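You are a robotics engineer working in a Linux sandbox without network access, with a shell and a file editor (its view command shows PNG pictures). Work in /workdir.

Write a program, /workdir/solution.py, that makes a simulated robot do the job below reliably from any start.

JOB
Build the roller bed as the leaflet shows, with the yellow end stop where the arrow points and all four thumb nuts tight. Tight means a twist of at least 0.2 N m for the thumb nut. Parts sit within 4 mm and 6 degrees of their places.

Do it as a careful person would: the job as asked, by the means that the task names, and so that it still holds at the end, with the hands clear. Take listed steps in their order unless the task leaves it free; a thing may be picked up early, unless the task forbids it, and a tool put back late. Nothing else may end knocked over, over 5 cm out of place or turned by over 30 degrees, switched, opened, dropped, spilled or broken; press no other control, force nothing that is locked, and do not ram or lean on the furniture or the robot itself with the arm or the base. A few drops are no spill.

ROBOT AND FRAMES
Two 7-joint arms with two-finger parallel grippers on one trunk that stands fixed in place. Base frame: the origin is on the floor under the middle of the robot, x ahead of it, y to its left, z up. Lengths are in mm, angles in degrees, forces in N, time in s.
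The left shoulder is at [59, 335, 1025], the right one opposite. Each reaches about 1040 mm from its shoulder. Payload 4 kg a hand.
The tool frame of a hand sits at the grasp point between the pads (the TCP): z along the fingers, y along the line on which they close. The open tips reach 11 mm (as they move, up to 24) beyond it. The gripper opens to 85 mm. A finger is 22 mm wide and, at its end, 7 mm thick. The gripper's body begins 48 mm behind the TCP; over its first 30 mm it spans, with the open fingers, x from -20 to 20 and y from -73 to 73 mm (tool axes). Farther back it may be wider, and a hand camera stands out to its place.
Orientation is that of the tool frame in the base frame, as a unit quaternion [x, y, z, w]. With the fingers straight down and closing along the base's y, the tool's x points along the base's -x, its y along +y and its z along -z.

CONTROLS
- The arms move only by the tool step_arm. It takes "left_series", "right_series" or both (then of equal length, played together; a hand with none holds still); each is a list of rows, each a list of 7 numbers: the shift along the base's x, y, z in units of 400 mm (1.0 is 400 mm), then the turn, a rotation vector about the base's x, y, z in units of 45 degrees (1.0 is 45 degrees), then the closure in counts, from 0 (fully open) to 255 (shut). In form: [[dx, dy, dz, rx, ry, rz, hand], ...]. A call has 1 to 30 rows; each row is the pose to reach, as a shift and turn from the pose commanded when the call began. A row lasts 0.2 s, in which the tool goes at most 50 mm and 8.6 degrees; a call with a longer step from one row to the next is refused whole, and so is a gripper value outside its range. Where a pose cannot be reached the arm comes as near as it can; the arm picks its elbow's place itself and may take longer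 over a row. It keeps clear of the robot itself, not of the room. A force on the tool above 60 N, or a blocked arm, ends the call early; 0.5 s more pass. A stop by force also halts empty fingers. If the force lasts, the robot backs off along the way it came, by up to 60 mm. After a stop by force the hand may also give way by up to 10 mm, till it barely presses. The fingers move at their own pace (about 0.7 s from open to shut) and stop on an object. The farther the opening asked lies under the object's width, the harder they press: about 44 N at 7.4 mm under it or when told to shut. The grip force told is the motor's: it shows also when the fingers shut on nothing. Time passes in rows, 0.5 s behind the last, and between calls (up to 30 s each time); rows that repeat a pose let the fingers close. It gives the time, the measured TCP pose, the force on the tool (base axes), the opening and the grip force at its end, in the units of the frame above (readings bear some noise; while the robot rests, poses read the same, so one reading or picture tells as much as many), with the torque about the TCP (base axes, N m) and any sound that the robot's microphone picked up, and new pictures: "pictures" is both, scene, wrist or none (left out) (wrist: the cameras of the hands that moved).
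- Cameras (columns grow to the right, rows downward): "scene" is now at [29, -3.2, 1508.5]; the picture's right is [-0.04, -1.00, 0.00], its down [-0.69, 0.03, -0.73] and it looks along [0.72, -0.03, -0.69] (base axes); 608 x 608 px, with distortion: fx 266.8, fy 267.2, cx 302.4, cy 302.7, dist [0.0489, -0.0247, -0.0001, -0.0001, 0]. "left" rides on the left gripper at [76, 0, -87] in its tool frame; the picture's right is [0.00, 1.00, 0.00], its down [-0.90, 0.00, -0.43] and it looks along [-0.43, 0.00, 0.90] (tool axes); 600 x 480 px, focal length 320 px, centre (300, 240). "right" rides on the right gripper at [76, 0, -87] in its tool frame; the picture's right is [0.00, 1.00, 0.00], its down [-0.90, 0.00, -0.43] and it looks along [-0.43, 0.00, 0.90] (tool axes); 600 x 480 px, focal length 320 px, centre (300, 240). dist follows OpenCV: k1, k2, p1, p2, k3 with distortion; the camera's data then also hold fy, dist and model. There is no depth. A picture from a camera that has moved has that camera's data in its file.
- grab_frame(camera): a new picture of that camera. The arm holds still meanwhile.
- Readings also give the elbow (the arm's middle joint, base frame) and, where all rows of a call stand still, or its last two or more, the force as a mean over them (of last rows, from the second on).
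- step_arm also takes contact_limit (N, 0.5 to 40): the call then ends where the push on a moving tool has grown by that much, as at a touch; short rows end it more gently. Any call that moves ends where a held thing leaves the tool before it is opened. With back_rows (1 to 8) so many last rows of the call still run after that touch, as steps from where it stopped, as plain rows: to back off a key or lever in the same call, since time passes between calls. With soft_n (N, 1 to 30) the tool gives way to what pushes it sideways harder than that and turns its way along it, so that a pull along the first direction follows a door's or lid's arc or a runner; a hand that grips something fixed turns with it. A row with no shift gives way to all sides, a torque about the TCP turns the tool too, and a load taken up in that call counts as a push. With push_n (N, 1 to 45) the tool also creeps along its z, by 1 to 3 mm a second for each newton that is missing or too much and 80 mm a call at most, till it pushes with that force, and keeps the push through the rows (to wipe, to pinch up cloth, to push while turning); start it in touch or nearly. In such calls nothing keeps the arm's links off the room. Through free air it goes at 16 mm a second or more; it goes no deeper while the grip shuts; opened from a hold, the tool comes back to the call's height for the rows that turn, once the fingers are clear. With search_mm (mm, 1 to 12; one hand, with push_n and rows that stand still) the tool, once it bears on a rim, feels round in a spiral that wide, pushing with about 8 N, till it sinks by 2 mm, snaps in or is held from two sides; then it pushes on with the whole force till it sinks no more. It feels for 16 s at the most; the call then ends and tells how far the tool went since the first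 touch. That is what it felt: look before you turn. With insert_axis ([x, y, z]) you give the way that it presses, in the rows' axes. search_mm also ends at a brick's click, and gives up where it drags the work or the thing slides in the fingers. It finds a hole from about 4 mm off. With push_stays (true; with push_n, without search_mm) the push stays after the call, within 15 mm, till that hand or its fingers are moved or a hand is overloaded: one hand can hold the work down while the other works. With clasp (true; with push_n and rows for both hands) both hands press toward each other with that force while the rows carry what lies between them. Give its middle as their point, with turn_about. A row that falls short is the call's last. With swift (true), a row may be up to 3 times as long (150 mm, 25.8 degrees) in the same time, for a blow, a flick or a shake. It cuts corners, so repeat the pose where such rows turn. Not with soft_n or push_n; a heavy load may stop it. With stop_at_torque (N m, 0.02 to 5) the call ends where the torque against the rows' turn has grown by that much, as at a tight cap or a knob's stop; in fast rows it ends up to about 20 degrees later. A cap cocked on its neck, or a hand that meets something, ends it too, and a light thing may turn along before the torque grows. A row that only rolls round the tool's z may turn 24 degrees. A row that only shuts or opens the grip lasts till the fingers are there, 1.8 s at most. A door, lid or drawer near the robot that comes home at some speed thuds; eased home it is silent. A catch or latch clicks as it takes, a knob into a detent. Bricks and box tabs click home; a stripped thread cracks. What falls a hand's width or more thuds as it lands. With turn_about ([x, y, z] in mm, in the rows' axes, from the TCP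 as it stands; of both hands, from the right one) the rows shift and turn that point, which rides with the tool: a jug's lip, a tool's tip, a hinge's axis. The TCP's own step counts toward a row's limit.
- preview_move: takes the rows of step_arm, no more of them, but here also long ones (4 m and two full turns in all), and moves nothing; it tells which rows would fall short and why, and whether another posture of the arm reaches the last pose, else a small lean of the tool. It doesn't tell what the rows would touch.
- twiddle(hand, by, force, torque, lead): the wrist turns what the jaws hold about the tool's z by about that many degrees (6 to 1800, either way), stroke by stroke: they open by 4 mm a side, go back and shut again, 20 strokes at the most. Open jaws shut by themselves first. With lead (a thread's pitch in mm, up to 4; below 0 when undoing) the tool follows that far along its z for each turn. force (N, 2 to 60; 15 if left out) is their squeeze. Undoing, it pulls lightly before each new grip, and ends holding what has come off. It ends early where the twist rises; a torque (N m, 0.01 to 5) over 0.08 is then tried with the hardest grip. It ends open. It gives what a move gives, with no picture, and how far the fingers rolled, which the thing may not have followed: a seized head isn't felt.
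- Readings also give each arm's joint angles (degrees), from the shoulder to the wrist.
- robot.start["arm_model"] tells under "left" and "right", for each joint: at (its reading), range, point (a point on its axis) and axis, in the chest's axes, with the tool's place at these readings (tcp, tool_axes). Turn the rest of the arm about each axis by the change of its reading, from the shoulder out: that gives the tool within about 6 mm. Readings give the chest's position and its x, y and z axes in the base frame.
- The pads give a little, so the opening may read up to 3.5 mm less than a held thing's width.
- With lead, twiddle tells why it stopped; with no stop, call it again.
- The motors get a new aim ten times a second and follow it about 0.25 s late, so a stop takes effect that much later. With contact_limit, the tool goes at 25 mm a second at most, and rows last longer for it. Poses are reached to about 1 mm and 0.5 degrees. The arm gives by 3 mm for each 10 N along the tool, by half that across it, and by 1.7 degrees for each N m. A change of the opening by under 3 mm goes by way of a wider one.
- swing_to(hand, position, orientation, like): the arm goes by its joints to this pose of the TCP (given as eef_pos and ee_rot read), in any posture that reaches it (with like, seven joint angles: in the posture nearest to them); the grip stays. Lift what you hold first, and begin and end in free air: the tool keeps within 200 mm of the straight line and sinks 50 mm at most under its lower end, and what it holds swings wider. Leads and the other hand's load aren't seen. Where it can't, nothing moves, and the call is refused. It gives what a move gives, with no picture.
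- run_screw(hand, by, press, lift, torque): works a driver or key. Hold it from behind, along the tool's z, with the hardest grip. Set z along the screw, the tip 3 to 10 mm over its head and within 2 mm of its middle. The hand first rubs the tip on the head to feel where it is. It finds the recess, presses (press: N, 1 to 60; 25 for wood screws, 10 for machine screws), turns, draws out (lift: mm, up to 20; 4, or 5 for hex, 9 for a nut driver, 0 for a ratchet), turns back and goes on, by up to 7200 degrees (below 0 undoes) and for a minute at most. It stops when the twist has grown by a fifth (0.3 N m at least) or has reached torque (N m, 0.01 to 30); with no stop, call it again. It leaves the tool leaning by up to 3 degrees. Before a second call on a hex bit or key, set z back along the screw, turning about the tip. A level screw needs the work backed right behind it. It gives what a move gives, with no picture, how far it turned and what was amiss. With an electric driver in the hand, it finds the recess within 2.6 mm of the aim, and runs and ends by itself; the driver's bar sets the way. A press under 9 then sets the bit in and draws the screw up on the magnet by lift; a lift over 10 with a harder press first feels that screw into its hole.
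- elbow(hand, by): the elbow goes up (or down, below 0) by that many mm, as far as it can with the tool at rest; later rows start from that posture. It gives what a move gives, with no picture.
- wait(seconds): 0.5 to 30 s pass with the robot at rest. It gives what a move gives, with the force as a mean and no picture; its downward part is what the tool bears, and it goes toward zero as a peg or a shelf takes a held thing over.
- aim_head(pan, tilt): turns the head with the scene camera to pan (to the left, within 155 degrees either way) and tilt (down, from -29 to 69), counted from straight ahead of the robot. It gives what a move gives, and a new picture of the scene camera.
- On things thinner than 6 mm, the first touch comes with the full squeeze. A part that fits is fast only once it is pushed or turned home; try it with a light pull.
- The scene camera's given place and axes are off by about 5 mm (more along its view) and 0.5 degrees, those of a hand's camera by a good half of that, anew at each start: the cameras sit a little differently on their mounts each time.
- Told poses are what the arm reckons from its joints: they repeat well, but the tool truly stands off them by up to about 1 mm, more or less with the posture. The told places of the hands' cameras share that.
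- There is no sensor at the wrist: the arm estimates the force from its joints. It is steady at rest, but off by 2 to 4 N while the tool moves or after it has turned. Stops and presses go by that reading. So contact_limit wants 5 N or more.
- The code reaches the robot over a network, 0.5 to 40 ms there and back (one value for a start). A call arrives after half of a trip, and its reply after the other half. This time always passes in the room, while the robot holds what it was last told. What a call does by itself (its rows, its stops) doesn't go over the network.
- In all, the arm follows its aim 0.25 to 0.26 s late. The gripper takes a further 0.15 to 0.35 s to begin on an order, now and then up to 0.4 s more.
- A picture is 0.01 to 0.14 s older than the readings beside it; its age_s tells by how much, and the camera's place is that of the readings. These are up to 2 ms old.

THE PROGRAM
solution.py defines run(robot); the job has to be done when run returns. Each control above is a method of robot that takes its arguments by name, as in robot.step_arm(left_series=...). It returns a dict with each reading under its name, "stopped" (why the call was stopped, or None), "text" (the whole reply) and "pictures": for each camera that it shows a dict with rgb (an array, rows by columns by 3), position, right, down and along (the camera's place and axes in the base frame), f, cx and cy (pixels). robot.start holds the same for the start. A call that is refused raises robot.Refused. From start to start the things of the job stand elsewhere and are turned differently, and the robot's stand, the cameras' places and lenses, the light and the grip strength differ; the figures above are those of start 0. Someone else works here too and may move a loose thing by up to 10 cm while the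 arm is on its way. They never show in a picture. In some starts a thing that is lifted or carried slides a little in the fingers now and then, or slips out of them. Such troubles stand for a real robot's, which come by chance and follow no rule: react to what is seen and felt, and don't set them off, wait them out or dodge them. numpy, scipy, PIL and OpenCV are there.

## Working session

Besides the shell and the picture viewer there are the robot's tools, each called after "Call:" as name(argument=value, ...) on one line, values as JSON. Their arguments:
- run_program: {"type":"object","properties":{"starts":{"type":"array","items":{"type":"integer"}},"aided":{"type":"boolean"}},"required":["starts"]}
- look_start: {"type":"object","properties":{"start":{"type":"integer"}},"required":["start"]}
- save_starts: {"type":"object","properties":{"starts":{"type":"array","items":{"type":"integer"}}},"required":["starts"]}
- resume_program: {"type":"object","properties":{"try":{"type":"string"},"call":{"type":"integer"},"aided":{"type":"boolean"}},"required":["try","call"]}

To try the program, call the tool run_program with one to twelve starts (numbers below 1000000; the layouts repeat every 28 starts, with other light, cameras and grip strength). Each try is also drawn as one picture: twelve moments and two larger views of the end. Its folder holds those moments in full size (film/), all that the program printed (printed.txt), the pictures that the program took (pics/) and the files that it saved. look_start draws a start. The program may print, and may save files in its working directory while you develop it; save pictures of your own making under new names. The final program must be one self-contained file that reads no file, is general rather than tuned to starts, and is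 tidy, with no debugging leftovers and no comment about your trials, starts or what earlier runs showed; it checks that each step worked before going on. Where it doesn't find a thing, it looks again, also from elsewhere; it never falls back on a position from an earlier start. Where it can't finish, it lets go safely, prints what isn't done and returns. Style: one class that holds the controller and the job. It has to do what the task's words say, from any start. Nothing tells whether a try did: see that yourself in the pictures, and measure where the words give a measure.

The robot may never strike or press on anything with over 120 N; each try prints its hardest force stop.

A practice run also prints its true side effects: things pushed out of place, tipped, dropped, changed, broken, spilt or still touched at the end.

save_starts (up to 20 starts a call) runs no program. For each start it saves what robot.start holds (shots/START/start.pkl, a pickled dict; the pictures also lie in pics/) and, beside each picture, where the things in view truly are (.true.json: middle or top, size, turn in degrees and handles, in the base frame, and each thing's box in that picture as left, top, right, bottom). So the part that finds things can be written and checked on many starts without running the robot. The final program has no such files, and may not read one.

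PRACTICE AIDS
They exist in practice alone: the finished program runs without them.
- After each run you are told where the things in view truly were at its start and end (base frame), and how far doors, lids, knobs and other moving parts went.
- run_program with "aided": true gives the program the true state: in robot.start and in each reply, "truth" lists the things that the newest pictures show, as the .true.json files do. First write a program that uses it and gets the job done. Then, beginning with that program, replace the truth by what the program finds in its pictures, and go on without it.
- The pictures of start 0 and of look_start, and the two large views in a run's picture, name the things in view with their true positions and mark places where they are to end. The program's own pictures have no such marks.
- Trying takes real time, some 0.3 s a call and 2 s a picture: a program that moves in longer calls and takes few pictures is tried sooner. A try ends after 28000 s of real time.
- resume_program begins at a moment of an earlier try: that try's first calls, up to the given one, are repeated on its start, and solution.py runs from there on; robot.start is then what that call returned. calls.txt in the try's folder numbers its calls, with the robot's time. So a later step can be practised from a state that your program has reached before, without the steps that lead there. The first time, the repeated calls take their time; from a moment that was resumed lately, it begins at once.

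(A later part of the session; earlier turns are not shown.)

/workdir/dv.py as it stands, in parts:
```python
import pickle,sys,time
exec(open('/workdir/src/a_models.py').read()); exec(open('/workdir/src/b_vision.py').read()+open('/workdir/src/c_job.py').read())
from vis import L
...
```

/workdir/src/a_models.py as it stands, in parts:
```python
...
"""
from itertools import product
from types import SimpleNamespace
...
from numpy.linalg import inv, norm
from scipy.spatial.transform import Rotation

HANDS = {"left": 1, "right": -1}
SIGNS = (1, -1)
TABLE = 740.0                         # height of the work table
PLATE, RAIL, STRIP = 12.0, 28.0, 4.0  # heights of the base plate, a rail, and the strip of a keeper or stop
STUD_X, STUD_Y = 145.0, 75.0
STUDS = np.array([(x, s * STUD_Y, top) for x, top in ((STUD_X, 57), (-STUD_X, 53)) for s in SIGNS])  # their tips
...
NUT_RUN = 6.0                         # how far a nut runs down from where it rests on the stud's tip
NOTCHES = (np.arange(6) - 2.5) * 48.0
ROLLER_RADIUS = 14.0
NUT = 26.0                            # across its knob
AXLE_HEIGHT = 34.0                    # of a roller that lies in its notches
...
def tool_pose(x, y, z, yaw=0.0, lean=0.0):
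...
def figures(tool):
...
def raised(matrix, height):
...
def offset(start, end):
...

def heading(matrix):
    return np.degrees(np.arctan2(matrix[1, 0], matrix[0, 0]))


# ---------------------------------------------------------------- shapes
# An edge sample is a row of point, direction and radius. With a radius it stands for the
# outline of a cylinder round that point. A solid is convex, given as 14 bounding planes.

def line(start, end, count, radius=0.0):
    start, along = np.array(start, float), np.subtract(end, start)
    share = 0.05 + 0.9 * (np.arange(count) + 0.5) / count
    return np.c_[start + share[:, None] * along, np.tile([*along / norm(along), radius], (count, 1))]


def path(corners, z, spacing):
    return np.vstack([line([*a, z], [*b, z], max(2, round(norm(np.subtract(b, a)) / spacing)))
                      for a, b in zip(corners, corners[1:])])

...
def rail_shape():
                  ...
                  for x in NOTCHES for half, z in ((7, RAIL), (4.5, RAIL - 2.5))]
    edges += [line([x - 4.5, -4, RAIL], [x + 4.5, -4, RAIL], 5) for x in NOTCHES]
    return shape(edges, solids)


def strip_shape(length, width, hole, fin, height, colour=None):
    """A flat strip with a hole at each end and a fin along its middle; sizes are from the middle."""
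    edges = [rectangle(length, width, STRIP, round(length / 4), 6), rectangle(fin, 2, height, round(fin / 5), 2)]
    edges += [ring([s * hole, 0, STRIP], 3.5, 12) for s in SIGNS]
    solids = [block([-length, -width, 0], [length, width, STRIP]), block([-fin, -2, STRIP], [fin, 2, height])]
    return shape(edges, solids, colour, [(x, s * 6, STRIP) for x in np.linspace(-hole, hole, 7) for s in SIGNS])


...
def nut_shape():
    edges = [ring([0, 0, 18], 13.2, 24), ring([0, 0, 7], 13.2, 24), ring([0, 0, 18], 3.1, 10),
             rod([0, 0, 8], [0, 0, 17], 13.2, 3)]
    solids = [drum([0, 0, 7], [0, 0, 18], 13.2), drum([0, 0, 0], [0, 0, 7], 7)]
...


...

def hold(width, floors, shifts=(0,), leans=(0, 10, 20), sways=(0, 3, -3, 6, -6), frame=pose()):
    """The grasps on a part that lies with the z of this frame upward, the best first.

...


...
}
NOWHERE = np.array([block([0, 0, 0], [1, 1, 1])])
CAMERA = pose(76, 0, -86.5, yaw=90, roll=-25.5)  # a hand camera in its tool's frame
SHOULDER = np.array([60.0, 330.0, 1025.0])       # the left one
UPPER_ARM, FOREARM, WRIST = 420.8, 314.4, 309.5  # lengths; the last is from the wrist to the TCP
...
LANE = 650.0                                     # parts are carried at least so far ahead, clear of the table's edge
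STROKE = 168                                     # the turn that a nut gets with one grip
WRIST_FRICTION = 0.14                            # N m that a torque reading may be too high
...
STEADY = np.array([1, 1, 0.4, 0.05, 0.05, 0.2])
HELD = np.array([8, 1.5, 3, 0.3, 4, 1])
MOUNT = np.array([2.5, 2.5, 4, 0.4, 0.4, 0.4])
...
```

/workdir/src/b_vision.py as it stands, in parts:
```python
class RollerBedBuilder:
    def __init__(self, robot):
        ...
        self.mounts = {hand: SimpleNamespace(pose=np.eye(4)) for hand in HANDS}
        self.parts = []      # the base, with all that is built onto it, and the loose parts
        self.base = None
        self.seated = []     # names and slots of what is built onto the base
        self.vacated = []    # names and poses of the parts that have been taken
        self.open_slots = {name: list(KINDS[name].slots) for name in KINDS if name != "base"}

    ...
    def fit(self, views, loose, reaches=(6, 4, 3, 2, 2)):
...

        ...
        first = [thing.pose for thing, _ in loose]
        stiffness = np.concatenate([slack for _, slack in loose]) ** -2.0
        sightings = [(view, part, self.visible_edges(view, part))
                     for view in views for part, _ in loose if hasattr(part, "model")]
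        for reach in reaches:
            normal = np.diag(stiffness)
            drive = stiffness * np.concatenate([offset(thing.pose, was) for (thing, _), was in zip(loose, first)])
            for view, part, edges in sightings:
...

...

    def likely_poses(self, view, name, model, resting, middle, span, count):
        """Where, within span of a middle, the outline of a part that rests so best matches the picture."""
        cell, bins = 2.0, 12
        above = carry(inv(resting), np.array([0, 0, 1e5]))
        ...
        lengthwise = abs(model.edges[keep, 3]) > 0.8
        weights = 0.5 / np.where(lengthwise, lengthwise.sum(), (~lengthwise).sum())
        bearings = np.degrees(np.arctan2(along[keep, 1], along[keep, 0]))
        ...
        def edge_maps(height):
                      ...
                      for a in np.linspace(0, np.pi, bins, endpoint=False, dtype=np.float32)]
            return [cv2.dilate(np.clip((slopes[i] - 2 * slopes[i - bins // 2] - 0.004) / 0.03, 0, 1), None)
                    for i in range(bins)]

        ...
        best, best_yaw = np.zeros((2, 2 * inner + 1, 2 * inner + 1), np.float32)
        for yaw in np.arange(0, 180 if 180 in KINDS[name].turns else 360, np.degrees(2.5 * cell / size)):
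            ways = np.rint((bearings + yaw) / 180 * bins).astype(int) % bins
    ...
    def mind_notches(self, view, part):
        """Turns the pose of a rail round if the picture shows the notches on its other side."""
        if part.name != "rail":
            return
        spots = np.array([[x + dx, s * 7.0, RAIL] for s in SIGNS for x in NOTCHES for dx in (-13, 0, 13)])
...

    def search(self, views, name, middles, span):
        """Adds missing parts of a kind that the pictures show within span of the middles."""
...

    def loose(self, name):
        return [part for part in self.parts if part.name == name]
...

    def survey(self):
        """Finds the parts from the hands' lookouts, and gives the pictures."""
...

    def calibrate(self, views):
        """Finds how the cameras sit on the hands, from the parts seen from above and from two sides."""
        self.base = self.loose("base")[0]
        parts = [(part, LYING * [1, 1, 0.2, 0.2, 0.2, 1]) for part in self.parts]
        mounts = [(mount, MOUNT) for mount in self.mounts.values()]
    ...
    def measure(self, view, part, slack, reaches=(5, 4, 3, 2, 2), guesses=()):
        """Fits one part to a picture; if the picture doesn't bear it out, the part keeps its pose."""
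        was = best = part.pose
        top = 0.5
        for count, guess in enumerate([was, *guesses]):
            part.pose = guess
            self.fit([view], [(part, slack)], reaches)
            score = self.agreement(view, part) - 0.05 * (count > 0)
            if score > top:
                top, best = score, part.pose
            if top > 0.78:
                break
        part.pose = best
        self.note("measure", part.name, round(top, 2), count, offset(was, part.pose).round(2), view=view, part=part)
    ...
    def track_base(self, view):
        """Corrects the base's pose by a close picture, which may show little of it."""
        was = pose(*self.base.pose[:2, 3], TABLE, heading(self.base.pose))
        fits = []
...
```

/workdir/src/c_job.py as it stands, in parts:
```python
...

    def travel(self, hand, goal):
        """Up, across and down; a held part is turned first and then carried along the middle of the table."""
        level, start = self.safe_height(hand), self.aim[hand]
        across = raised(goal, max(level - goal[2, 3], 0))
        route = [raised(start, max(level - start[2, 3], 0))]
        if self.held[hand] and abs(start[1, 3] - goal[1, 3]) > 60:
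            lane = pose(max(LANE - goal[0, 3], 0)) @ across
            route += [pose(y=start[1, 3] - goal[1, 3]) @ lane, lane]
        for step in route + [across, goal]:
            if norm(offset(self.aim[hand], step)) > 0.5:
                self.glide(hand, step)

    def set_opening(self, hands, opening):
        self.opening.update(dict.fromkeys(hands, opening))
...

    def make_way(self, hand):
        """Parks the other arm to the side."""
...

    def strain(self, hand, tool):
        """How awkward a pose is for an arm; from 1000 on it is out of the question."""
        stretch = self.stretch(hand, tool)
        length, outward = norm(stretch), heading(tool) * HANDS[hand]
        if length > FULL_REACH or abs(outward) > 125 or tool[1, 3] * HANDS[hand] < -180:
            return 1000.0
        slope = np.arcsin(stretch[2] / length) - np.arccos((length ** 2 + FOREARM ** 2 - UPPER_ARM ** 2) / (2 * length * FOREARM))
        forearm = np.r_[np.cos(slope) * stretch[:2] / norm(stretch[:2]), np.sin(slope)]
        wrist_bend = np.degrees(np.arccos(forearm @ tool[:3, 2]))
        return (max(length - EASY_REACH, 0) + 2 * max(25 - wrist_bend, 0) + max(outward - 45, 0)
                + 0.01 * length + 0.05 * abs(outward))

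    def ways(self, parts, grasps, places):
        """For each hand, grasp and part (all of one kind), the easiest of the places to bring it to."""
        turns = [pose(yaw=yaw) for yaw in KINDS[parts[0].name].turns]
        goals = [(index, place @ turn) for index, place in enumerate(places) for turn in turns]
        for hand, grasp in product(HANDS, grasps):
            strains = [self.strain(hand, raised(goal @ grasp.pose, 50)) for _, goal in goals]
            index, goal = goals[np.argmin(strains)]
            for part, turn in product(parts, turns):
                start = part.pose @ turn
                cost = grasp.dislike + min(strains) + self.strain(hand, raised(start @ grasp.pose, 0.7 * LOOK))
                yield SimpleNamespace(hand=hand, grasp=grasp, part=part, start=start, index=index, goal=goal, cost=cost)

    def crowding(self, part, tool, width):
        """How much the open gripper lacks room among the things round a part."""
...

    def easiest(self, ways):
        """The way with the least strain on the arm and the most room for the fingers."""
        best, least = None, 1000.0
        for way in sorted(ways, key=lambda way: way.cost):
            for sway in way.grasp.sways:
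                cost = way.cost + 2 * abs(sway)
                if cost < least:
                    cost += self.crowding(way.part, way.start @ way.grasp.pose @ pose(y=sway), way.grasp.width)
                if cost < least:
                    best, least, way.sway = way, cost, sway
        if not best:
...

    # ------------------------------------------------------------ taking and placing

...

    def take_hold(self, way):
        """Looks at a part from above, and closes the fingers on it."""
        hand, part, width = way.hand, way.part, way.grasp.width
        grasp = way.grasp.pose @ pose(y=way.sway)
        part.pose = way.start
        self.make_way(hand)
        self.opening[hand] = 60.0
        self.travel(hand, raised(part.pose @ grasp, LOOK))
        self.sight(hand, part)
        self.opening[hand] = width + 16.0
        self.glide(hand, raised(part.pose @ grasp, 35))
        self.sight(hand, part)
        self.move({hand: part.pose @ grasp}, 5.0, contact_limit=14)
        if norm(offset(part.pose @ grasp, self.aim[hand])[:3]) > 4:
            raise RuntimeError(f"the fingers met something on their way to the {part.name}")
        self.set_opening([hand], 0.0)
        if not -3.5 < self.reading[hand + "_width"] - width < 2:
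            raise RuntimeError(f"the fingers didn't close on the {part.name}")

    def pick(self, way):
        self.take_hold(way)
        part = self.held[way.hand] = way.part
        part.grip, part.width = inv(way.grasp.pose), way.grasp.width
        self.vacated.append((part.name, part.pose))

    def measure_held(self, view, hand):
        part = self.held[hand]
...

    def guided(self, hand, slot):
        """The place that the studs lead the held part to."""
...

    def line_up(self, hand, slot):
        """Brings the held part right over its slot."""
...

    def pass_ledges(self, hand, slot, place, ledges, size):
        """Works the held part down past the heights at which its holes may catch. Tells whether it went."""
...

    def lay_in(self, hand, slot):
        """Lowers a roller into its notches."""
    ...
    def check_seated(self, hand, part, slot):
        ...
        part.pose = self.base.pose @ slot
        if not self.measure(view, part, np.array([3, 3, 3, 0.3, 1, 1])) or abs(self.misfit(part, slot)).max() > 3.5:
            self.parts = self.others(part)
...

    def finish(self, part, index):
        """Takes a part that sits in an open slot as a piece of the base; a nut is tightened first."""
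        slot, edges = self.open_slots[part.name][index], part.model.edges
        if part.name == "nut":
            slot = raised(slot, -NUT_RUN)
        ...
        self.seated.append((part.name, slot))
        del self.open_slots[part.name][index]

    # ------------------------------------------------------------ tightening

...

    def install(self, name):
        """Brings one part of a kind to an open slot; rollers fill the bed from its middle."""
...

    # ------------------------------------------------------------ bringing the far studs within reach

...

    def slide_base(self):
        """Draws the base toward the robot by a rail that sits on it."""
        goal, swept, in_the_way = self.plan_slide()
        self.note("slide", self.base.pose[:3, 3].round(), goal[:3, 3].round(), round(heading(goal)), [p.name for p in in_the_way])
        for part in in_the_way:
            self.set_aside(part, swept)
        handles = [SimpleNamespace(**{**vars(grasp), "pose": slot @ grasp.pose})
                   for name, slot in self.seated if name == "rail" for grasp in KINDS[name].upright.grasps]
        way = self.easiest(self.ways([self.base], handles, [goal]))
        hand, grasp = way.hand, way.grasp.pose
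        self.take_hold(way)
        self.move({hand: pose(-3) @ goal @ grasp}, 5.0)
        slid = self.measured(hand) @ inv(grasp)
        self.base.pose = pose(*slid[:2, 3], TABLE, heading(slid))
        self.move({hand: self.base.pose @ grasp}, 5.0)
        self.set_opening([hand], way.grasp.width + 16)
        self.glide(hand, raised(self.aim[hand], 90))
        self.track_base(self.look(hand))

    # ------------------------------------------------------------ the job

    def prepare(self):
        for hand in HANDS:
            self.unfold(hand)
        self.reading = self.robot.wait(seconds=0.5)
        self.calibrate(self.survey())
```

```bash
cd /workdir && cp -r src src_v2 && python3 - <<'E'
p='src/a_models.py'; s=open(p).read()
def sub(a,b,n=1):
    global s
    assert s.count(a)>=1,a
    s=s.replace(a,b) if n==0 else s.replace(a,b,n)
def between(a,b,new):
    global s
    i=s.index(a); k=s.index(b,i); s=s[:i]+new+s[k:]
sub("from scipy.spatial.transform import Rotation","from scipy.linalg import block_diag\nfrom scipy.spatial.transform import Rotation")
sub('''def heading(matrix):
    return np.degrees(np.arctan2(matrix[1, 0], matrix[0, 0]))
''','''def heading(matrix):
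    return np.degrees(np.arctan2(matrix[1, 0], matrix[0, 0]))


def level(matrix):
    """The pose that lies flat on the table under this one."""
    return pose(*matrix[:2, 3], TABLE, heading(matrix))


def cheapest(options, surcharge):
    """Of pairs of cost and option, the cheapest once its surcharge is added; the option is None if all are hopeless."""
    best = HOPELESS, None
    for cost, option in sorted(options, key=lambda pair: pair[0]):
        if cost < best[0]:
            best = min(best, (cost + surcharge(option), option), key=lambda pair: pair[0])
    return best
''')
sub('''    edges += [line([x - 4.5, -4, RAIL], [x + 4.5, -4, RAIL], 5) for x in NOTCHES]
''','''        edges += [line([x + s * 4.5, 10, RAIL - 9], [x + s * 4.5, 10, RAIL - 2.5], 2) for x in NOTCHES]
        edges += [ring([s * STUD_X, 0, 0], 3.5, 10)] + [line([s * 157, y, 0], [s * 157, y, RAIL], 4) for y in (-10, 10)]
    edges += [line([x - 4.5, y, z], [x + 4.5, y, z], count) for x in NOTCHES for y, z, count in ((-4, RAIL, 5), (10, RAIL - 9, 2))]
''')
sub('''    edges = [rectangle(length, width, STRIP, round(length / 4), 6), rectangle(fin, 2, height, round(fin / 5), 2)]
    edges += [ring([s * hole, 0, STRIP], 3.5, 12) for s in SIGNS]
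''','''    edges = [rectangle(length, width, STRIP, round(length / 4), 6), rectangle(length, width, 0, round(length / 8), 3),
             rectangle(fin, 2, height, round(fin / 5), 2)]
    edges += [ring([s * hole, 0, z], 3.5, 12) for s in SIGNS for z in (0, STRIP)]
    edges += [line([s * fin, y, STRIP], [s * fin, y, height], 4) for s in SIGNS for y in (-2, 2)]
''')
sub('''             rod([0, 0, 8], [0, 0, 17], 13.2, 3)]''','''             rod([0, 0, 8], [0, 0, 17], 13.2, 3), ring([0, 0, 0], 7, 16), ring([0, 0, 0], 3.1, 10),
             rod([0, 0, 0], [0, 0, 6], 7, 2)]''')
between("def hold(width","NOWHERE =",'''def grasps_on(width, floors, shifts=(0,), leans=(0, 10, 20, 30), sways=(0, 3, -3, 6, -6), frame=pose()):
    """Grasps from above on a part that lies with the z of this frame upward, the best first.

    floors: how low the fingertips go; shifts: where along the part; leans: of the fingers;
    sways: how far off centre they may come down in a tight spot."""
    bite, grasps = 8.0, []
    for yaw, (i, shift), (j, lean), (k, floor) in product((0, 180), *map(enumerate, (shifts, leans, floors))):
        height = floor + bite * np.cos(np.radians(lean)) + 11 * abs(np.sin(np.radians(lean)))
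        tool = frame @ pose(yaw=yaw) @ tool_pose(shift, 0, height, lean=lean) @ pose(z=bite - fingertip(width))
        grasps.append(SimpleNamespace(pose=tool, width=width, sways=sways, dislike=8 * i + 3 * j + 8 * k))
    return grasps


def posture(grasps, turns=(0,), ground=pose(), frame=None):
    """A way for a part to lie. ground: the table's frame in the part's; turns: yaws that leave it lying
    the same; frame: the one whose z points to the hand that grasps it."""
    return SimpleNamespace(grasps=grasps, turns=[pose(yaw=yaw) for yaw in turns], resting=inv(ground),
                           frame=ground if frame is None else frame)


def rail_postures():
    sides = [(RAIL, pose(0, -s * 10, RAIL / 2, roll=-s * 90)) for s in SIGNS] + [(20, pose(z=RAIL, roll=180))]
    return [posture(grasps_on(20, (7, 15), (0, -48, 48), (15, 20, 25, 10, 5, 0, 30)))] + [
        posture(grasps_on(width, (4, 10), (-48, 0, 48), (10, 0, 20, 30, 40), frame=side), ground=side) for width, side in sides]


def strip_postures(grasps, width, height, shift):
    """A keeper or stop stands on its strip, or has fallen on its side and is pinched by the strip's upper edge."""
    roll, edge = -90 - np.degrees(np.arctan2(width - 2, height - STRIP)), pose(z=STRIP / 2, roll=-90)
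    return [posture(grasps, (0, 180)), posture(grasps_on(STRIP, (3,), (-shift, shift), frame=edge),
                                               ground=pose(0, -width, STRIP, roll=roll), frame=edge)]


def nut_postures():
    """A nut stands on its collar, leans, lies on its rim or is upside down; a fallen one is pinched from any side."""
    pinches = [SimpleNamespace(pose=pose(z=11, pitch=pitch) @ tool_pose(0, 0, fingertip(NUT) - 4.5, yaw), width=NUT,
                               sways=(0, 3, -3), dislike=0) for pitch in range(0, 360, 10) for yaw in (0, 180)]
    round_turns = range(0, 360, 30)
    return [posture(grasps_on(NUT, (8,), leans=(0, 10, 20, 25, 30, 35)), round_turns),
            posture(pinches, ground=pose(10, 0, 3.4, pitch=-48)), posture(pinches, ground=pose(13, 0, 12.5, pitch=-90)),
            posture(pinches, round_turns, pose(z=18, pitch=180))]


def kind(model, slots, postures, rest=0.0, hover=0.0, proof=0.5):
    """slots: where such parts belong on the base; postures: upright first; rest: the height at which one is laid out;
    hover: how far over its slot it is lined up; proof: how well a picture must agree with its pose."""
    return SimpleNamespace(**locals())


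KINDS = {  # in the leaflet's order
    "base": kind(base_shape(), [pose()], [posture([])]),
    "rail": kind(rail_shape(), [pose(0, -STUD_Y, PLATE), pose(0, STUD_Y, PLATE, 180)], rail_postures(), hover=50),
    "roller": kind(roller_shape(), [pose(x, 0, AXLE_HEIGHT, 90) for x in NOTCHES],
                   [posture(grasps_on(28, (-7, -4, -1.5), (0, 15, -15), sways=(0, 4, -4, 8, -8, 12, -12)), (0, 180),
                            pose(z=-ROLLER_RADIUS))], rest=4.8, hover=22, proof=0.35),
    "keeper": kind(strip_shape(157, 10, STUD_X, 118, 22), [pose(0, s * STUD_Y, PLATE + RAIL) for s in SIGNS],
                   strip_postures(grasps_on(4, (6,), (25, 40, 10, -20), (20, 25, 15, 30, 10, 0)), 10, 22, 35), hover=22),
    "stop": kind(strip_shape(85, 9, STUD_Y, 45, 32, "yellow"), [pose(STUD_X, 0, PLATE + RAIL + STRIP, 90)],
                 strip_postures(grasps_on(4, (12,), (0, 20, -20)), 9, 32, 45), hover=18),
    "nut": kind(nut_shape(), [pose(x, y, top - 3) for x, y, top in STUDS], nut_postures(), hover=9),
}
ROLLER_REST = np.array([block([-35, -35, -20], [35, 35, -5])])  # the piece of its rest under a roller that is laid out
''')
between("CAMERA = pose","SHOULDER =","")
sub('''STROKE = 168 ''','''MEETING = (680.0, 0.0, TABLE + 170)              # where one hand passes a bar to the other
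LOOKOUTS = ((530, 270, 370), (680, 150, 290), (600, 420, 290))  # ahead, aside and over the table
HOPELESS = 1000.0                                # the cost of what is out of the question
PATIENCE = 6                                     # setbacks in a row before the job is given up
STROKE = 168 ''')
sub('''HELD = np.array''','''FALLEN = np.array([30, 30, 20, 15, 15, 15])
HELD = np.array''')
open(p,'w').write(s)

p='src/b_vision.py'; s=open(p).read()
sub('''        self.vacated = []    # names and poses of the parts that have been taken
''','''        self.laid_out = []   # names and poses of the parts as they were first found
        self.setbacks = 0    # since a part was last built in
''')
sub('''        stiffness = np.concatenate([slack for _, slack in loose]) ** -2.0
''','''        axes = block_diag(*[thing.posture.frame[:3, :3] if hasattr(thing, "model") else np.eye(3)
                            for thing, _ in loose for _ in ("shift", "turn")])
        stiffness = axes * np.concatenate([slack for _, slack in loose]) ** -2.0 @ axes.T
''')
sub("normal = np.diag(stiffness)","normal = stiffness.copy()")
sub("drive = stiffness * np.concatenate","drive = stiffness @ np.concatenate")
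between("    def likely_poses(","        cell, bins",'''    def unexplained(self, view):
        """A mask that hides the edges of the known parts in a picture."""
        mask = np.ones(view.image.shape[:2], np.uint8)
        for part in self.parts:
            edges = self.visible_edges(view, part)
            points = outline(edges, (inv(part.pose) @ view.pose @ view.mount.pose)[:3, 3])
            strokes = np.stack([points + s * 5 * edges[:, 3:6] for s in SIGNS], 1)
            cv2.polylines(mask, list(self.pixels(view, carry(part.pose, strokes)).round().astype(np.int32)), False, 0, 3)
        return mask.astype(np.float32)

    def likely_poses(self, view, model, resting, mask, middle, span, count):
        """Where, within span of a middle, the outline of a part that rests so best matches the picture."""
''')
sub("weights = 0.5 / np.where(lengthwise, lengthwise.sum(), (~lengthwise).sum())","weights = 1 / np.where(lengthwise, lengthwise.sum(), (~lengthwise).sum())\n        weights /= weights.sum()")
sub('''            return [cv2.dilate(np.clip((slopes[i] - 2 * slopes[i - bins // 2] - 0.004) / 0.03, 0, 1), None)
''','''            fresh = from_above(mask, height)
            return [cv2.dilate(np.clip((slopes[i] - 2 * slopes[i - bins // 2] - 0.004) / 0.03, 0, 1) * fresh, None)
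''')
sub("np.arange(0, 180 if 180 in KINDS[name].turns else 360, np.degrees","np.arange(0, 360, np.degrees")
sub('''        if part.name != "rail":
            return''','''        if part.posture is not KINDS["rail"].postures[0]:
            return''')
between("    def search(","    def loose(",'''    def spot(self, views, name, middle, span, heights, slack, count):
        """Parts of a kind that the first picture may show, in any of the postures, each fitted to all pictures.

        heights pairs each posture with a height to lie at."""
        model, mask = KINDS[name].model, self.unexplained(views[0])
        reaches = (4, 3, 3, 2, 2) if len(views) == 1 else (12, 8, 6, 4, 3, 2, 2)
        for lie, height in heights:
            for guess in self.likely_poses(views[0], model, raised(lie.resting, TABLE + height), mask, middle, span, count):
                for yaw in (0, 180) if name in ("base", "rail") else (0,):
                    part = SimpleNamespace(name=name, model=model, posture=lie, stray=False,
                                           pose=guess @ lie.frame @ pose(yaw=yaw) @ inv(lie.frame))
                    self.fit(views, [(part, slack)], reaches)
                    self.mind_notches(views[0], part)
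                    yield part

    def survey(self, views):
        """Adds the parts that the pictures show as they are laid out."""
        for name in ("base", "nut", "stop", "keeper", "rail", "roller"):
            upright, rest = KINDS[name].postures[0], KINDS[name].rest
            found = [(self.agreement(view, part), part) for view in views if self.missing(name) for part in self.spot(
                [view], name, view.pose[:2, 3] + [170, 0], 270, [(upright, rest)], LYING * [1, 1, 8, 1, 1, 1], 6)]
            for score, part in sorted(found, key=lambda entry: -entry[0]):
                part.pose = raised(level(part.pose) @ upright.resting, rest)
                if score > 0.55 and self.missing(name) and not self.overlaps(part):
                    self.note("search", name, round(score, 2), part.pose[:3, 3].round(1), round(heading(part.pose), 1), self.missing(name))
                    self.parts.append(part)

    def suspects(self, views, name, middle, span, count):
        """Fallen or moved parts that the pictures may show, each with the weight of the unexplained edges that speak for it."""
        masks = [self.unexplained(view) for view in views]
        heights = product(KINDS[name].postures, (0, 14, 30, 48))
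        for part in self.spot(views, name, middle, span, heights, FALLEN if len(views) > 1 else FALLEN / 4, count):
            weight = 0.0
            for view, mask in zip(views, masks):
                edges, met = self.edges_met(view, part)
                points = outline(edges, (inv(part.pose) @ view.pose @ view.mount.pose)[:3, 3])
                columns, rows = self.pixels(view, carry(part.pose, points)).round().astype(int).T
                weight += (met - 0.4) @ mask[rows, columns]
            proof = np.mean([self.agreement(view, part) for view in views])
            lowest = carry(part.pose, part.model.skin)[:, 2].min()
            if weight > 0 and TABLE - 6 < lowest < TABLE + 80 and abs(part.pose[1, 3]) < 580:
                yield weight * proof, proof, part

''')
between("    def survey(self):","    def calibrate(","")
sub('''        self.base = self.loose("base")[0]
        parts = [''','''        parts = [''')
between("        was = best = part.pose","        part.pose = best",'''        was = best = part.pose
        top = KINDS[part.name].proof
        for count, guess in enumerate([was, *guesses]):
            part.pose = guess
            self.fit([view], [(part, slack)], reaches)
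            score = self.agreement(view, part) - (count > 0) * (0.04 + 0.008 * norm(offset(was, guess)))
            if score > top:
                top, best = score, part.pose
            if top > 0.75:
                break
''')
sub('''was = pose(*self.base.pose[:2, 3], TABLE, heading(self.base.pose))''','was = level(self.base.pose)')
open(p,'w').write(s)

p='src/c_job.py'; s=open(p).read()
between("    def travel(","    def set_opening(",'''    def travel(self, hand, goal):
        """Up, across and down; a held part is turned first and then carried along the middle of the table."""
        height, start = self.safe_height(hand), self.aim[hand]
        across = raised(goal, max(height - goal[2, 3], 0))
        route = [raised(start, max(height - start[2, 3], 0))]
        if self.held[hand] and abs(start[1, 3] - goal[1, 3]) > 60:
            lane = pose(LANE - goal[0, 3]) @ across
            route += [pose(y=start[1, 3] - goal[1, 3]) @ lane, lane]
        for step in route + [across, goal]:
            if norm(offset(self.aim[hand], step)) > 0.5:
                self.glide(hand, step)

''')
between("    def set_opening(","    def make_way(",'''    def set_opening(self, hand, opening):
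        self.opening[hand] = opening
        self.reading = self.robot.step_arm(**{hand + "_series": [self.row(hand, self.aim[hand])]})
        self.note("grip", hands=[hand])

    def close_on(self, hand, name, width):
        self.set_opening(hand, 0.0)
        if not -3.5 < self.reading[hand + "_width"] - width < 2:
            raise RuntimeError(f"the fingers didn't close on the {name}")

    @staticmethod
    def lookout(hand, place=LOOKOUTS[0]):
        """From here a hand's camera looks down on its half of the table."""
        return tool_pose(place[0], place[1] * HANDS[hand] - 20, TABLE + place[2], lean=27)

    def unfold(self, hand):
        """Swings an arm to its lookout, with the elbow up and the wrist mid-range."""
        goal = self.lookout(hand)
        self.reading = self.robot.swing_to(hand=hand, position=goal[:3, 3].tolist(), like=[5, 10, 0, 90, 0, 55, 0],
                                           orientation=Rotation.from_matrix(goal[:3, :3]).as_quat().tolist())
        self.aim[hand] = self.measured(hand) if self.reading["stopped"] else goal

    def overview(self, place):
        """Pictures of the table from both hands."""
        self.opening = dict.fromkeys(HANDS, 85.0)
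        self.move({hand: self.lookout(hand, place) for hand in HANDS})
        return [self.look(hand) for hand in HANDS]

''')
s=s.replace("self.set_opening([hand], ","self.set_opening(hand, ")
between("    def strain(","    def crowding(",'''    def strain(self, hand, tool):
        """How awkward a pose is for an arm."""
        stretch, lean = self.stretch(hand, tool), np.degrees(np.arcsin(np.clip(tool[2, 0], -1, 1)))
        length, outward, across = norm(stretch), heading(tool) * HANDS[hand], -tool[1, 3] * HANDS[hand]
        if not 300 < length < FULL_REACH or abs(outward) > 125 or across > 260 or lean < -28 or tool[2, 2] > -0.38:
            return HOPELESS
        slope = np.arcsin(stretch[2] / length) - np.arccos((length ** 2 + FOREARM ** 2 - UPPER_ARM ** 2) / (2 * length * FOREARM))
        forearm = np.r_[np.cos(slope) * stretch[:2] / norm(stretch[:2]), np.sin(slope)]
        wrist_bend = np.degrees(np.arccos(forearm @ tool[:3, 2]))
        excesses = length - EASY_REACH, 2 * (25 - wrist_bend), wrist_bend - 100, outward - 45, across - 150, abs(lean - 18) - 22
        return sum(max(excess, 0) for excess in excesses) + 0.01 * length + 0.05 * abs(outward)

    def ways(self, parts, grasps, goals, hands=HANDS, room=lambda tool, width: 0):
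        """For each hand, grasp and part, the easiest of the goals to bring it to; room rates the fingers' room there."""
        for hand, grasp in product(hands, grasps):
            starts = [(self.strain(hand, raised(part.pose @ turn @ grasp.pose, 0.7 * LOOK)), part, turn)
                      for part in parts for turn in part.posture.turns]
            if min(start[0] for start in starts) < HOPELESS:
                cost, goal = cheapest([(self.strain(hand, raised(goal @ grasp.pose, 50)), goal) for goal in goals],
                                      lambda goal: room(goal @ grasp.pose, grasp.width))
                cost += grasp.dislike + 12 * self.setbacks * np.random.random()  # after a setback, try it differently
                for strain, part, turn in starts:
                    yield cost + strain, SimpleNamespace(hand=hand, grasp=grasp, part=part, start=part.pose @ turn, goal=goal)

''')
between("    def easiest(","    # ------------------------------------------------------------ taking",'''    def easiest(self, ways):
        """The way with the least strain on the arm and the most room for the fingers, if there is one."""
        least, way = cheapest(
            [(cost + 2 * abs(sway), SimpleNamespace(**vars(way), sway=pose(y=sway)))
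             for cost, way in ways if cost < HOPELESS for sway in way.grasp.sways],
            lambda way: self.crowding(way.part, way.start @ way.grasp.pose @ way.sway, way.grasp.width))
        self.note("plan", *([way.part.name, way.hand, round(least), way.sway[1, 3], figures(way.start @ way.grasp.pose).round(), figures(way.goal @ way.grasp.pose).round()] if way else []))
        return way

''')
between("    def take_hold(","    def measure_held(",'''    def take_hold(self, way):
        """Looks at a part from above, and closes the fingers on it."""
        if not way:
            raise RuntimeError("a part is out of the hands' reach")
        hand, part, width, grasp = way.hand, way.part, way.grasp.width, way.grasp.pose @ way.sway
        part.pose = way.start
        self.make_way(hand)
        self.opening[hand] = 60.0
        self.travel(hand, raised(part.pose @ grasp, LOOK))
        self.sight(hand, part)
        self.opening[hand] = width + 16.0
        self.glide(hand, pose(*35 * (part.pose @ part.posture.frame)[:3, 2]) @ part.pose @ grasp)
        self.sight(hand, part)
        self.move({hand: part.pose @ grasp}, 5.0, contact_limit=14)
        if norm(offset(part.pose @ grasp, self.aim[hand])[:3]) > 4:
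            raise RuntimeError(f"the fingers met something on their way to the {part.name}")
        self.close_on(hand, part.name, width)

    def pick(self, way):
        self.take_hold(way)
        part = self.held[way.hand] = way.part
        part.grip, part.width = inv(way.grasp.pose), way.grasp.width

''')
between("    def guided(","    def line_up(","")
between("    def pass_ledges(","    def lay_in(",'''    def pass_ledges(self, hand, slot, ledges, size):
        """Works the held part down past the heights at which its holes may catch. Tells whether it went."""
        self.move({hand: self.over(hand, self.base.pose @ slot, max(ledges) + 1)}, 3.0)
        self.wiggle(hand, self.base.pose @ slot, min(ledges) - 4.5, size)
        return self.inspect(hand, slot)[:, 2].max() < min(ledges) - 1.8

    def thread_on(self, hand, slot, size):
        """Lowers a rail, keeper or stop onto its two studs, and a rail on past the ends of their threads."""
        tips = [z for _, y, z in carry(inv(slot), STUDS) if abs(y) < 1]
        if not self.pass_ledges(hand, slot, tips, size):
            return False
        if min(tips) > RAIL and not any(self.pass_ledges(hand, slot, [RAIL], size) for size in (3, 4, 2.5, 4.5)):
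            return False
        self.move({hand: self.over(hand, level(self.held[hand].pose), slot[2, 3] + 0.3)}, 4.0, contact_limit=14)
        self.inspect(hand, slot)
        return True

''')
sub('''    def finish(self, part, index):
        """Takes a part that sits in an open slot as a piece of the base; a nut is tightened first."""
        slot, edges = self.open_slots[part.name][index], part.model.edges
''','''    def slot_index(self, part):
        """Which of the open slots a part sits in, if any; a nut may have run down its stud."""
        for index, slot in enumerate(self.open_slots.get(part.name, [])):
            for turn, run in product(KINDS[part.name].postures[0].turns, (0, 3, NUT_RUN) if part.name == "nut" else (0,)):
                upright = part.pose[2, 2] > 0.99 or part.name == "roller"
                if upright and abs(self.misfit(part, raised(slot @ turn, -run))).max() <= 3.5:
                    return index
        return None

    def finish(self, part):
        """Takes a part that sits in an open slot as a piece of the base; a nut is tightened first."""
        index = self.slot_index(part)
        slot, edges = self.open_slots[part.name][index], part.model.edges
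''')
sub('''        del self.open_slots[part.name][index]
''','''        del self.open_slots[part.name][index]
        self.setbacks = 0
''')
sub('''        if not self.measure(view, part, np.array([3, 3, 3, 0.3, 1, 1])) or abs(self.misfit(part, slot)).max() > 3.5:''','''        if not self.measure(view, part, np.array([3, 3, 3, 0.3, 1, 1])) or self.slot_index(part) is None:''')
between("    def install(","    # ------------------------------------------------------------ bringing",'''    def install(self, parts):
        """Brings one of these parts to an open slot; rollers fill the bed from its middle."""
        slots, upright = self.open_slots[parts[0].name], parts[0].posture
        if parts[0].name == "roller":
            slots = [slot for slot in slots if abs(slot[0, 3]) == min(abs(other[0, 3]) for other in slots)]
        goals = [self.base.pose @ slot @ turn for slot in slots for turn in upright.turns]
        way = self.easiest(self.ways(parts, upright.grasps, goals))
        self.pick(way)
        slot = inv(self.base.pose) @ way.goal
        self.seat(way.hand, slot)
        self.check_seated(way.hand, way.part, slot)
        self.finish(way.part)

    # ------------------------------------------------------------ putting parts down and righting them

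    def free_places(self, part, lie, keep_free=NOWHERE):
        """Poses with room for a part to lie in this posture, near where parts were laid out."""
        solids = [keep_free] + [other.model.solids @ inv(other.pose) for other in self.others(part)]
        rests = [place for name, place in self.laid_out if name == "roller"]
        if part.name == "roller":
            places = [place @ turn for place in rests for turn in lie.turns]
        else:
            solids += [ROLLER_REST @ inv(place) for place in rests]
            yaws = range(0, 360, 45) if part.name == "nut" else (0, 180)
            places = [level(place) @ pose(x, y, 0, yaw) @ lie.resting
                      for (name, place), x, y, yaw in product(self.laid_out, (0, 50, -50), (0, 12, -12), yaws)
                      if name in ("rail", "keeper", part.name)]
        room = np.array([distances(carry(place, part.model.skin[::3]), np.vstack(solids)).min() for place in places])
        return [place for place, gap in zip(places, room) if gap >= min(room.max(), 25)]

    def put_down(self, hand, place):
        part = self.held[hand]
        self.travel(hand, self.over(hand, place, 20))
        with suppress(RuntimeError):
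            self.measure_held(self.look(hand), hand)
        self.move({hand: self.over(hand, place, -0.5)}, 4.0, contact_limit=10)
        self.release(hand)
        part.pose = place
        part.posture = max(KINDS[part.name].postures, key=lambda lie: lie.resting[2, :3] @ place[2, :3])
        part.stray = part.posture is not KINDS[part.name].postures[0]

    def put_away(self, hand):
        """Puts the held part down at the free place that is easiest to reach."""
        part = self.held[hand]
        _, place = cheapest([(self.strain(hand, self.over(hand, place, 50)), place) for place in self.free_places(part, part.posture)],
                            lambda place: self.crowding(part, self.over(hand, place, 0), part.width))
        if place is None:
            raise RuntimeError(f"there is no place to put the {part.name}")
        self.put_down(hand, place)

    def way_aside(self, part, places):
        return self.easiest(self.ways([part], part.posture.grasps, places, room=lambda *hand: self.crowding(part, *hand)))

    def shift(self, way):
        self.pick(way)
        self.put_down(way.hand, way.goal)

    def meetings(self, part):
        """For a fallen bar: the hand that holds it out, its pose then, and the better posture in which the other takes it."""
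        postures = KINDS[part.name].postures
        better = postures[:-1] if part.posture.resting[2, 2] < -0.9 else postures[:1]
        for (hand, side), yaw, lie in product(HANDS.items(), (0, 180), better):
            place = pose(*MEETING, roll=-45 * side) @ pose(yaw=yaw) @ inv(part.posture.frame)
            if (place @ lie.frame)[:3, 2] @ pose(roll=45 * side)[:3, 2] > 0.9:
                yield hand, place, lie

    def way_to_meeting(self, part):
        return self.easiest(way for hand, place, _ in self.meetings(part)
                            for way in self.ways([part], part.posture.grasps, [place], [hand]))

    def hand_over(self, way):
        """Gives a fallen bar a quarter turn: one hand holds it out tilted, the other takes it and puts it down."""
        giver, part = way.hand, way.part
        taker, = HANDS.keys() - {giver}
        lie = next(lie for _, place, lie in self.meetings(part) if np.allclose(place, way.goal))
        self.pick(way)
        self.travel(giver, self.over(giver, way.goal, 0))
        self.measure_held(self.look(giver), giver)
        along = np.array([[0, 0, 15], [0, 0, -50]])
        theirs = carry(inv(part.grip), along)[:, 0]
        _, grasp = cheapest([(grasp.dislike + self.strain(taker, part.pose @ grasp.pose), grasp) for grasp in lie.grasps],
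                            lambda grasp: 3 * max(70 - abs(carry(grasp.pose, along)[:, 0] - theirs).min(), 0))
        if not grasp:
            raise RuntimeError(f"the {part.name} can't be handed over")
        self.opening[taker] = grasp.width + 16.0
        self.glide(taker, pose(*60 * (part.pose @ lie.frame)[:3, 2]) @ part.pose @ grasp.pose)
        self.move({taker: part.pose @ grasp.pose}, 5.0, contact_limit=14)
        self.close_on(taker, part.name, grasp.width)
        away = pose(*70 * (part.pose @ part.posture.frame)[:3, 2])
        self.held[giver], self.held[taker] = None, part
        self.set_opening(giver, part.width + 16.0)
        part.grip, part.width, part.posture = inv(grasp.pose), grasp.width, lie
        self.glide(giver, away @ self.aim[giver])
        self.make_way(taker)
        self.put_away(taker)

    def tidy(self, part):
        """Brings a part that has fallen a step nearer to standing upright at a free place."""
        postures = KINDS[part.name].postures
        if part.posture is postures[0] or part.name == "nut":
            better = [lie for lie in postures if lie.resting[2, 2] > part.posture.resting[2, 2]] or postures[:1]
            ways = (self.way_aside(part, self.free_places(part, lie)) for lie in better)
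            return self.shift(next(filter(None, ways), None))
        way = self.way_to_meeting(part)
        if way:
            return self.hand_over(way)
        places = [place for place in self.free_places(part, part.posture)
                  if self.way_to_meeting(SimpleNamespace(**{**vars(part), "pose": place}))]
        self.shift(self.way_aside(part, places))

''')
between("    def slide_base(","        hand, grasp = way.hand",'''    def slide_base(self):
        """Draws the base toward the robot by a rail or a keeper that sits on it."""
        goal, swept, in_the_way = self.plan_slide()
        self.note("slide", self.base.pose[:3, 3].round(), goal[:3, 3].round(), round(heading(goal)), [p.name for p in in_the_way])
        for part in in_the_way:
            self.shift(self.way_aside(part, self.free_places(part, part.posture, swept)))
        handle = "rail" if self.seated[-1][0] == "rail" else "keeper"
        handles = [SimpleNamespace(**{**vars(grasp), "pose": slot @ grasp.pose})
                   for name, slot in self.seated if name == handle for grasp in KINDS[name].postures[0].grasps]
        way = self.easiest(self.ways([self.base], handles, [goal]))
        self.take_hold(way)
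''')
sub('''        hand, grasp = way.hand, way.grasp.pose
        self.take_hold(way)
''','''        hand, grasp = way.hand, way.grasp.pose
''')
sub('''        slid = self.measured(hand) @ inv(grasp)
        self.base.pose = pose(*slid[:2, 3], TABLE, heading(slid))
''','''        self.base.pose = level(self.measured(hand) @ inv(grasp))
''')
sub('''        self.track_base(self.look(hand))

    # ------------------------------------------------------------ the job
''','''        self.track_base(self.look(hand))
        self.slides += 1

    # ------------------------------------------------------------ taking stock

    def examine(self, name, middle):
        """Looks at a spot from three sides, and adds the part of this kind if one lies there."""
        hand, views = "left" if middle[1] > -20 else "right", []
        self.make_way(hand)
        self.opening[hand] = 85.0
        for back, aside in ((40, 0), (120, 110), (120, -110)):
            self.travel(hand, tool_pose(np.clip(middle[0] - back, 480, 820), np.clip(middle[1] + aside, -560, 560), TABLE + 170, lean=27))
            views.append(self.look(hand))
        _, proof, part = max(self.suspects(views, name, middle, 40, 2), key=lambda entry: entry[0], default=(0, 0, None))
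        self.note("examine", name, middle.round(), round(proof, 2), *([figures(part.pose).round(1)] if part else []))
        if proof > KINDS[name].proof:
            part.posture = max(KINDS[name].postures, key=lambda lie: lie.resting[2, :3] @ part.pose[2, :3])
            part.stray = True
            self.parts.append(part)

    def hunt(self, name, views):
        """Examines the spots where the pictures most likely show a missing part."""
        suspects = [entry for view in views for entry in self.suspects([view], name, view.pose[:2, 3] + [150, 0], 280, 2)]
        examined = []
        for weight, proof, part in sorted(suspects, key=lambda entry: -entry[0]):
            middle = part.pose[:2, 3]
            if self.missing(name) and len(examined) < 3 and all(norm(middle - other) > 35 for other in examined):
                self.note("suspect", name, round(weight, 1), round(proof, 2), figures(part.pose).round())
                examined.append(middle)
                self.examine(name, middle)

    def find_base_again(self, views):
        was, base = level(self.base.pose), self.base
        guesses = [was] + [guess for view in views for guess in self.likely_poses(
            view, base.model, pose(z=TABLE), np.ones_like(view.image[..., 0]), was[:2, 3], 130, 2)]
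        fits = []
        for guess in guesses:
            base.pose = guess @ pose(yaw=180 * (guess[:3, 0] @ was[:3, 0] < 0))
            self.fit(views, [(base, LYING)])
            fits.append((np.mean([self.agreement(view, base) for view in views]), base.pose))
        base.pose = max(fits, key=lambda entry: entry[0])[1]
        self.note("base again", np.round([f[0] for f in fits], 2), offset(was, base.pose).round(1))

    def first_survey(self):
        """Finds the parts as they are laid out, and with their help how the cameras sit."""
        for place in LOOKOUTS:
            views = self.overview(place)
            self.survey(views)
            if not self.missing("base"):
                break
        else:
            raise LookupError("the base is nowhere to be seen")
        self.base, = self.loose("base")
        self.calibrate(views)
        self.laid_out = [(part.name, part.pose) for part in self.others(self.base)]

    def take_stock(self):
        """Finds where everything is; what isn't where it was is hunted for from several lookouts."""
        for hand in HANDS:
            self.unfold(hand)
        if not self.base:
            self.first_survey()
        else:
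            views = self.overview(LOOKOUTS[0])
            self.find_base_again(views)
            for part in self.others(self.base):
                nearest = min(views, key=lambda view: norm((view.pose - part.pose)[:3, 3]))
                was = part.pose
                if not self.measure(nearest, part, LYING) or norm(offset(was, part.pose)[:3]) > 5:
                    self.parts = self.others(part)
        for place, name in product(LOOKOUTS, self.open_slots):
            if self.missing(name):
                self.hunt(name, self.overview(place))

    def let_go(self, hand):
        """Puts down what a hand holds, and lifts the hand clear."""
        part = self.held[hand]
        if part:
            with suppress(RuntimeError):
                if self.move({hand: raised(self.aim[hand], 45)}, 5.0, contact_limit=20):
                    self.put_away(hand)
        if self.held[hand]:
            self.held[hand], self.parts = None, self.others(part)
            self.move({hand: raised(self.aim[hand], TABLE - self.aim[hand][2, 3])}, 5.0, contact_limit=10)
        self.set_opening(hand, min(self.reading[hand + "_width"] + 8, 85))
        for _ in range(2):
            self.move({hand: raised(self.aim[hand], max(TABLE + 170 - self.aim[hand][2, 3], 0))})

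    # ------------------------------------------------------------ the job
''')
i=s.index("    def prepare(self):")
s=s[:i]+'''    def advance(self):
        """Does the next thing: fallen parts come first, then the leaflet's next step."""
        name = next(name for name, slots in self.open_slots.items() if slots)
        strays = [part for part in self.parts if part.stray]
        placed = [part for part in self.loose(name) if self.slot_index(part) is not None]
        handle = self.seated and self.seated[-1][0] != "roller"
        if placed:
            self.finish(placed[0])
        elif strays and strays[0].posture is KINDS[name].postures[0]:
            self.install(strays[:1])
        elif strays:
            self.tidy(strays[0])
        elif handle and self.slides < 3 and self.stud_reach(self.base.pose) > EASY_REACH + 20:
            self.slide_base()
        elif self.loose(name):
            self.install(self.loose(name))
        else:
            raise LookupError(f"a {name} is nowhere to be seen")

    def build(self):
        """Does the job; after a setback it lets go, takes stock and goes on."""
        while any(self.open_slots.values()) and self.setbacks < PATIENCE:
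            try:
                self.take_stock()
                while any(self.open_slots.values()):
                    self.advance()
            except (RuntimeError, self.robot.Refused) as setback:
                print(f"Setback: {setback}.")
                self.note("SETBACK", setback)
                self.setbacks += 1
            except LookupError as loss:
                print(f"Giving up: {loss}.")
                self.setbacks = PATIENCE
            for hand in HANDS:
                self.let_go(hand)
        undone = [f"{len(slots)} x {name}" for name, slots in self.open_slots.items() if slots]
        print("Not done: " + ", ".join(undone) if undone else "The roller bed is built and its four nuts are tight.")
'''
open(p,'w').write(s)
p='src/a_models.py'; s=open(p).read()
sub("from itertools import","from contextlib import suppress\nfrom itertools import")
open(p,'w').write(s)
p='src/b_vision.py'; s=open(p).read()
sub('''        self.setbacks = 0 ''','''        self.slides = 0      # of the base
        self.setbacks = 0 ''')
open(p,'w').write(s)
E
grep -n "way.goal" src/c_job.py | head -20; cat t13.py | head -30; ls shots | tr '\n' ' '
```

```text
168:        self.note("plan", *([way.part.name, way.hand, round(least), way.sway[1, 3], figures(way.start @ way.grasp.pose).round(), figures(way.goal @ way.grasp.pose).round()] if way else []))
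393:        slot = inv(self.base.pose) @ way.goal
440:        self.put_down(way.hand, way.goal)
459:        lie = next(lie for _, place, lie in self.meetings(part) if np.allclose(place, way.goal))
461:        self.travel(giver, self.over(giver, way.goal, 0))
# dry run of the planner on a saved state
from dv import *
d=pickle.load(open('runs/019_start2/c0011.pkl','rb')); j=Off(); j.__dict__.update(d); j.loud=True; j.seated=[]
for p in j.parts: p.model=KINDS[p.name].model
for name in ('rail','roller','keeper','stop','nut'):
    t=time.time(); w=j.easiest(j.ways(j.loose(name),KINDS[name].upright.grasps,[j.base.pose@s for s in j.open_slots[name]])); print(round(time.time()-t,2))
print(j.reading.keys())
a=pickle.load(open('shots/1/start.pkl','rb'))['arm_model']['left']
for q in a['joints'] if 'joints' in a else a: print(q)
0 1 10 11 12 13 14 15 16 17 18 19 2 20 21 22 23 24 25 26 27 3 4 5 6 7 8 9 
```

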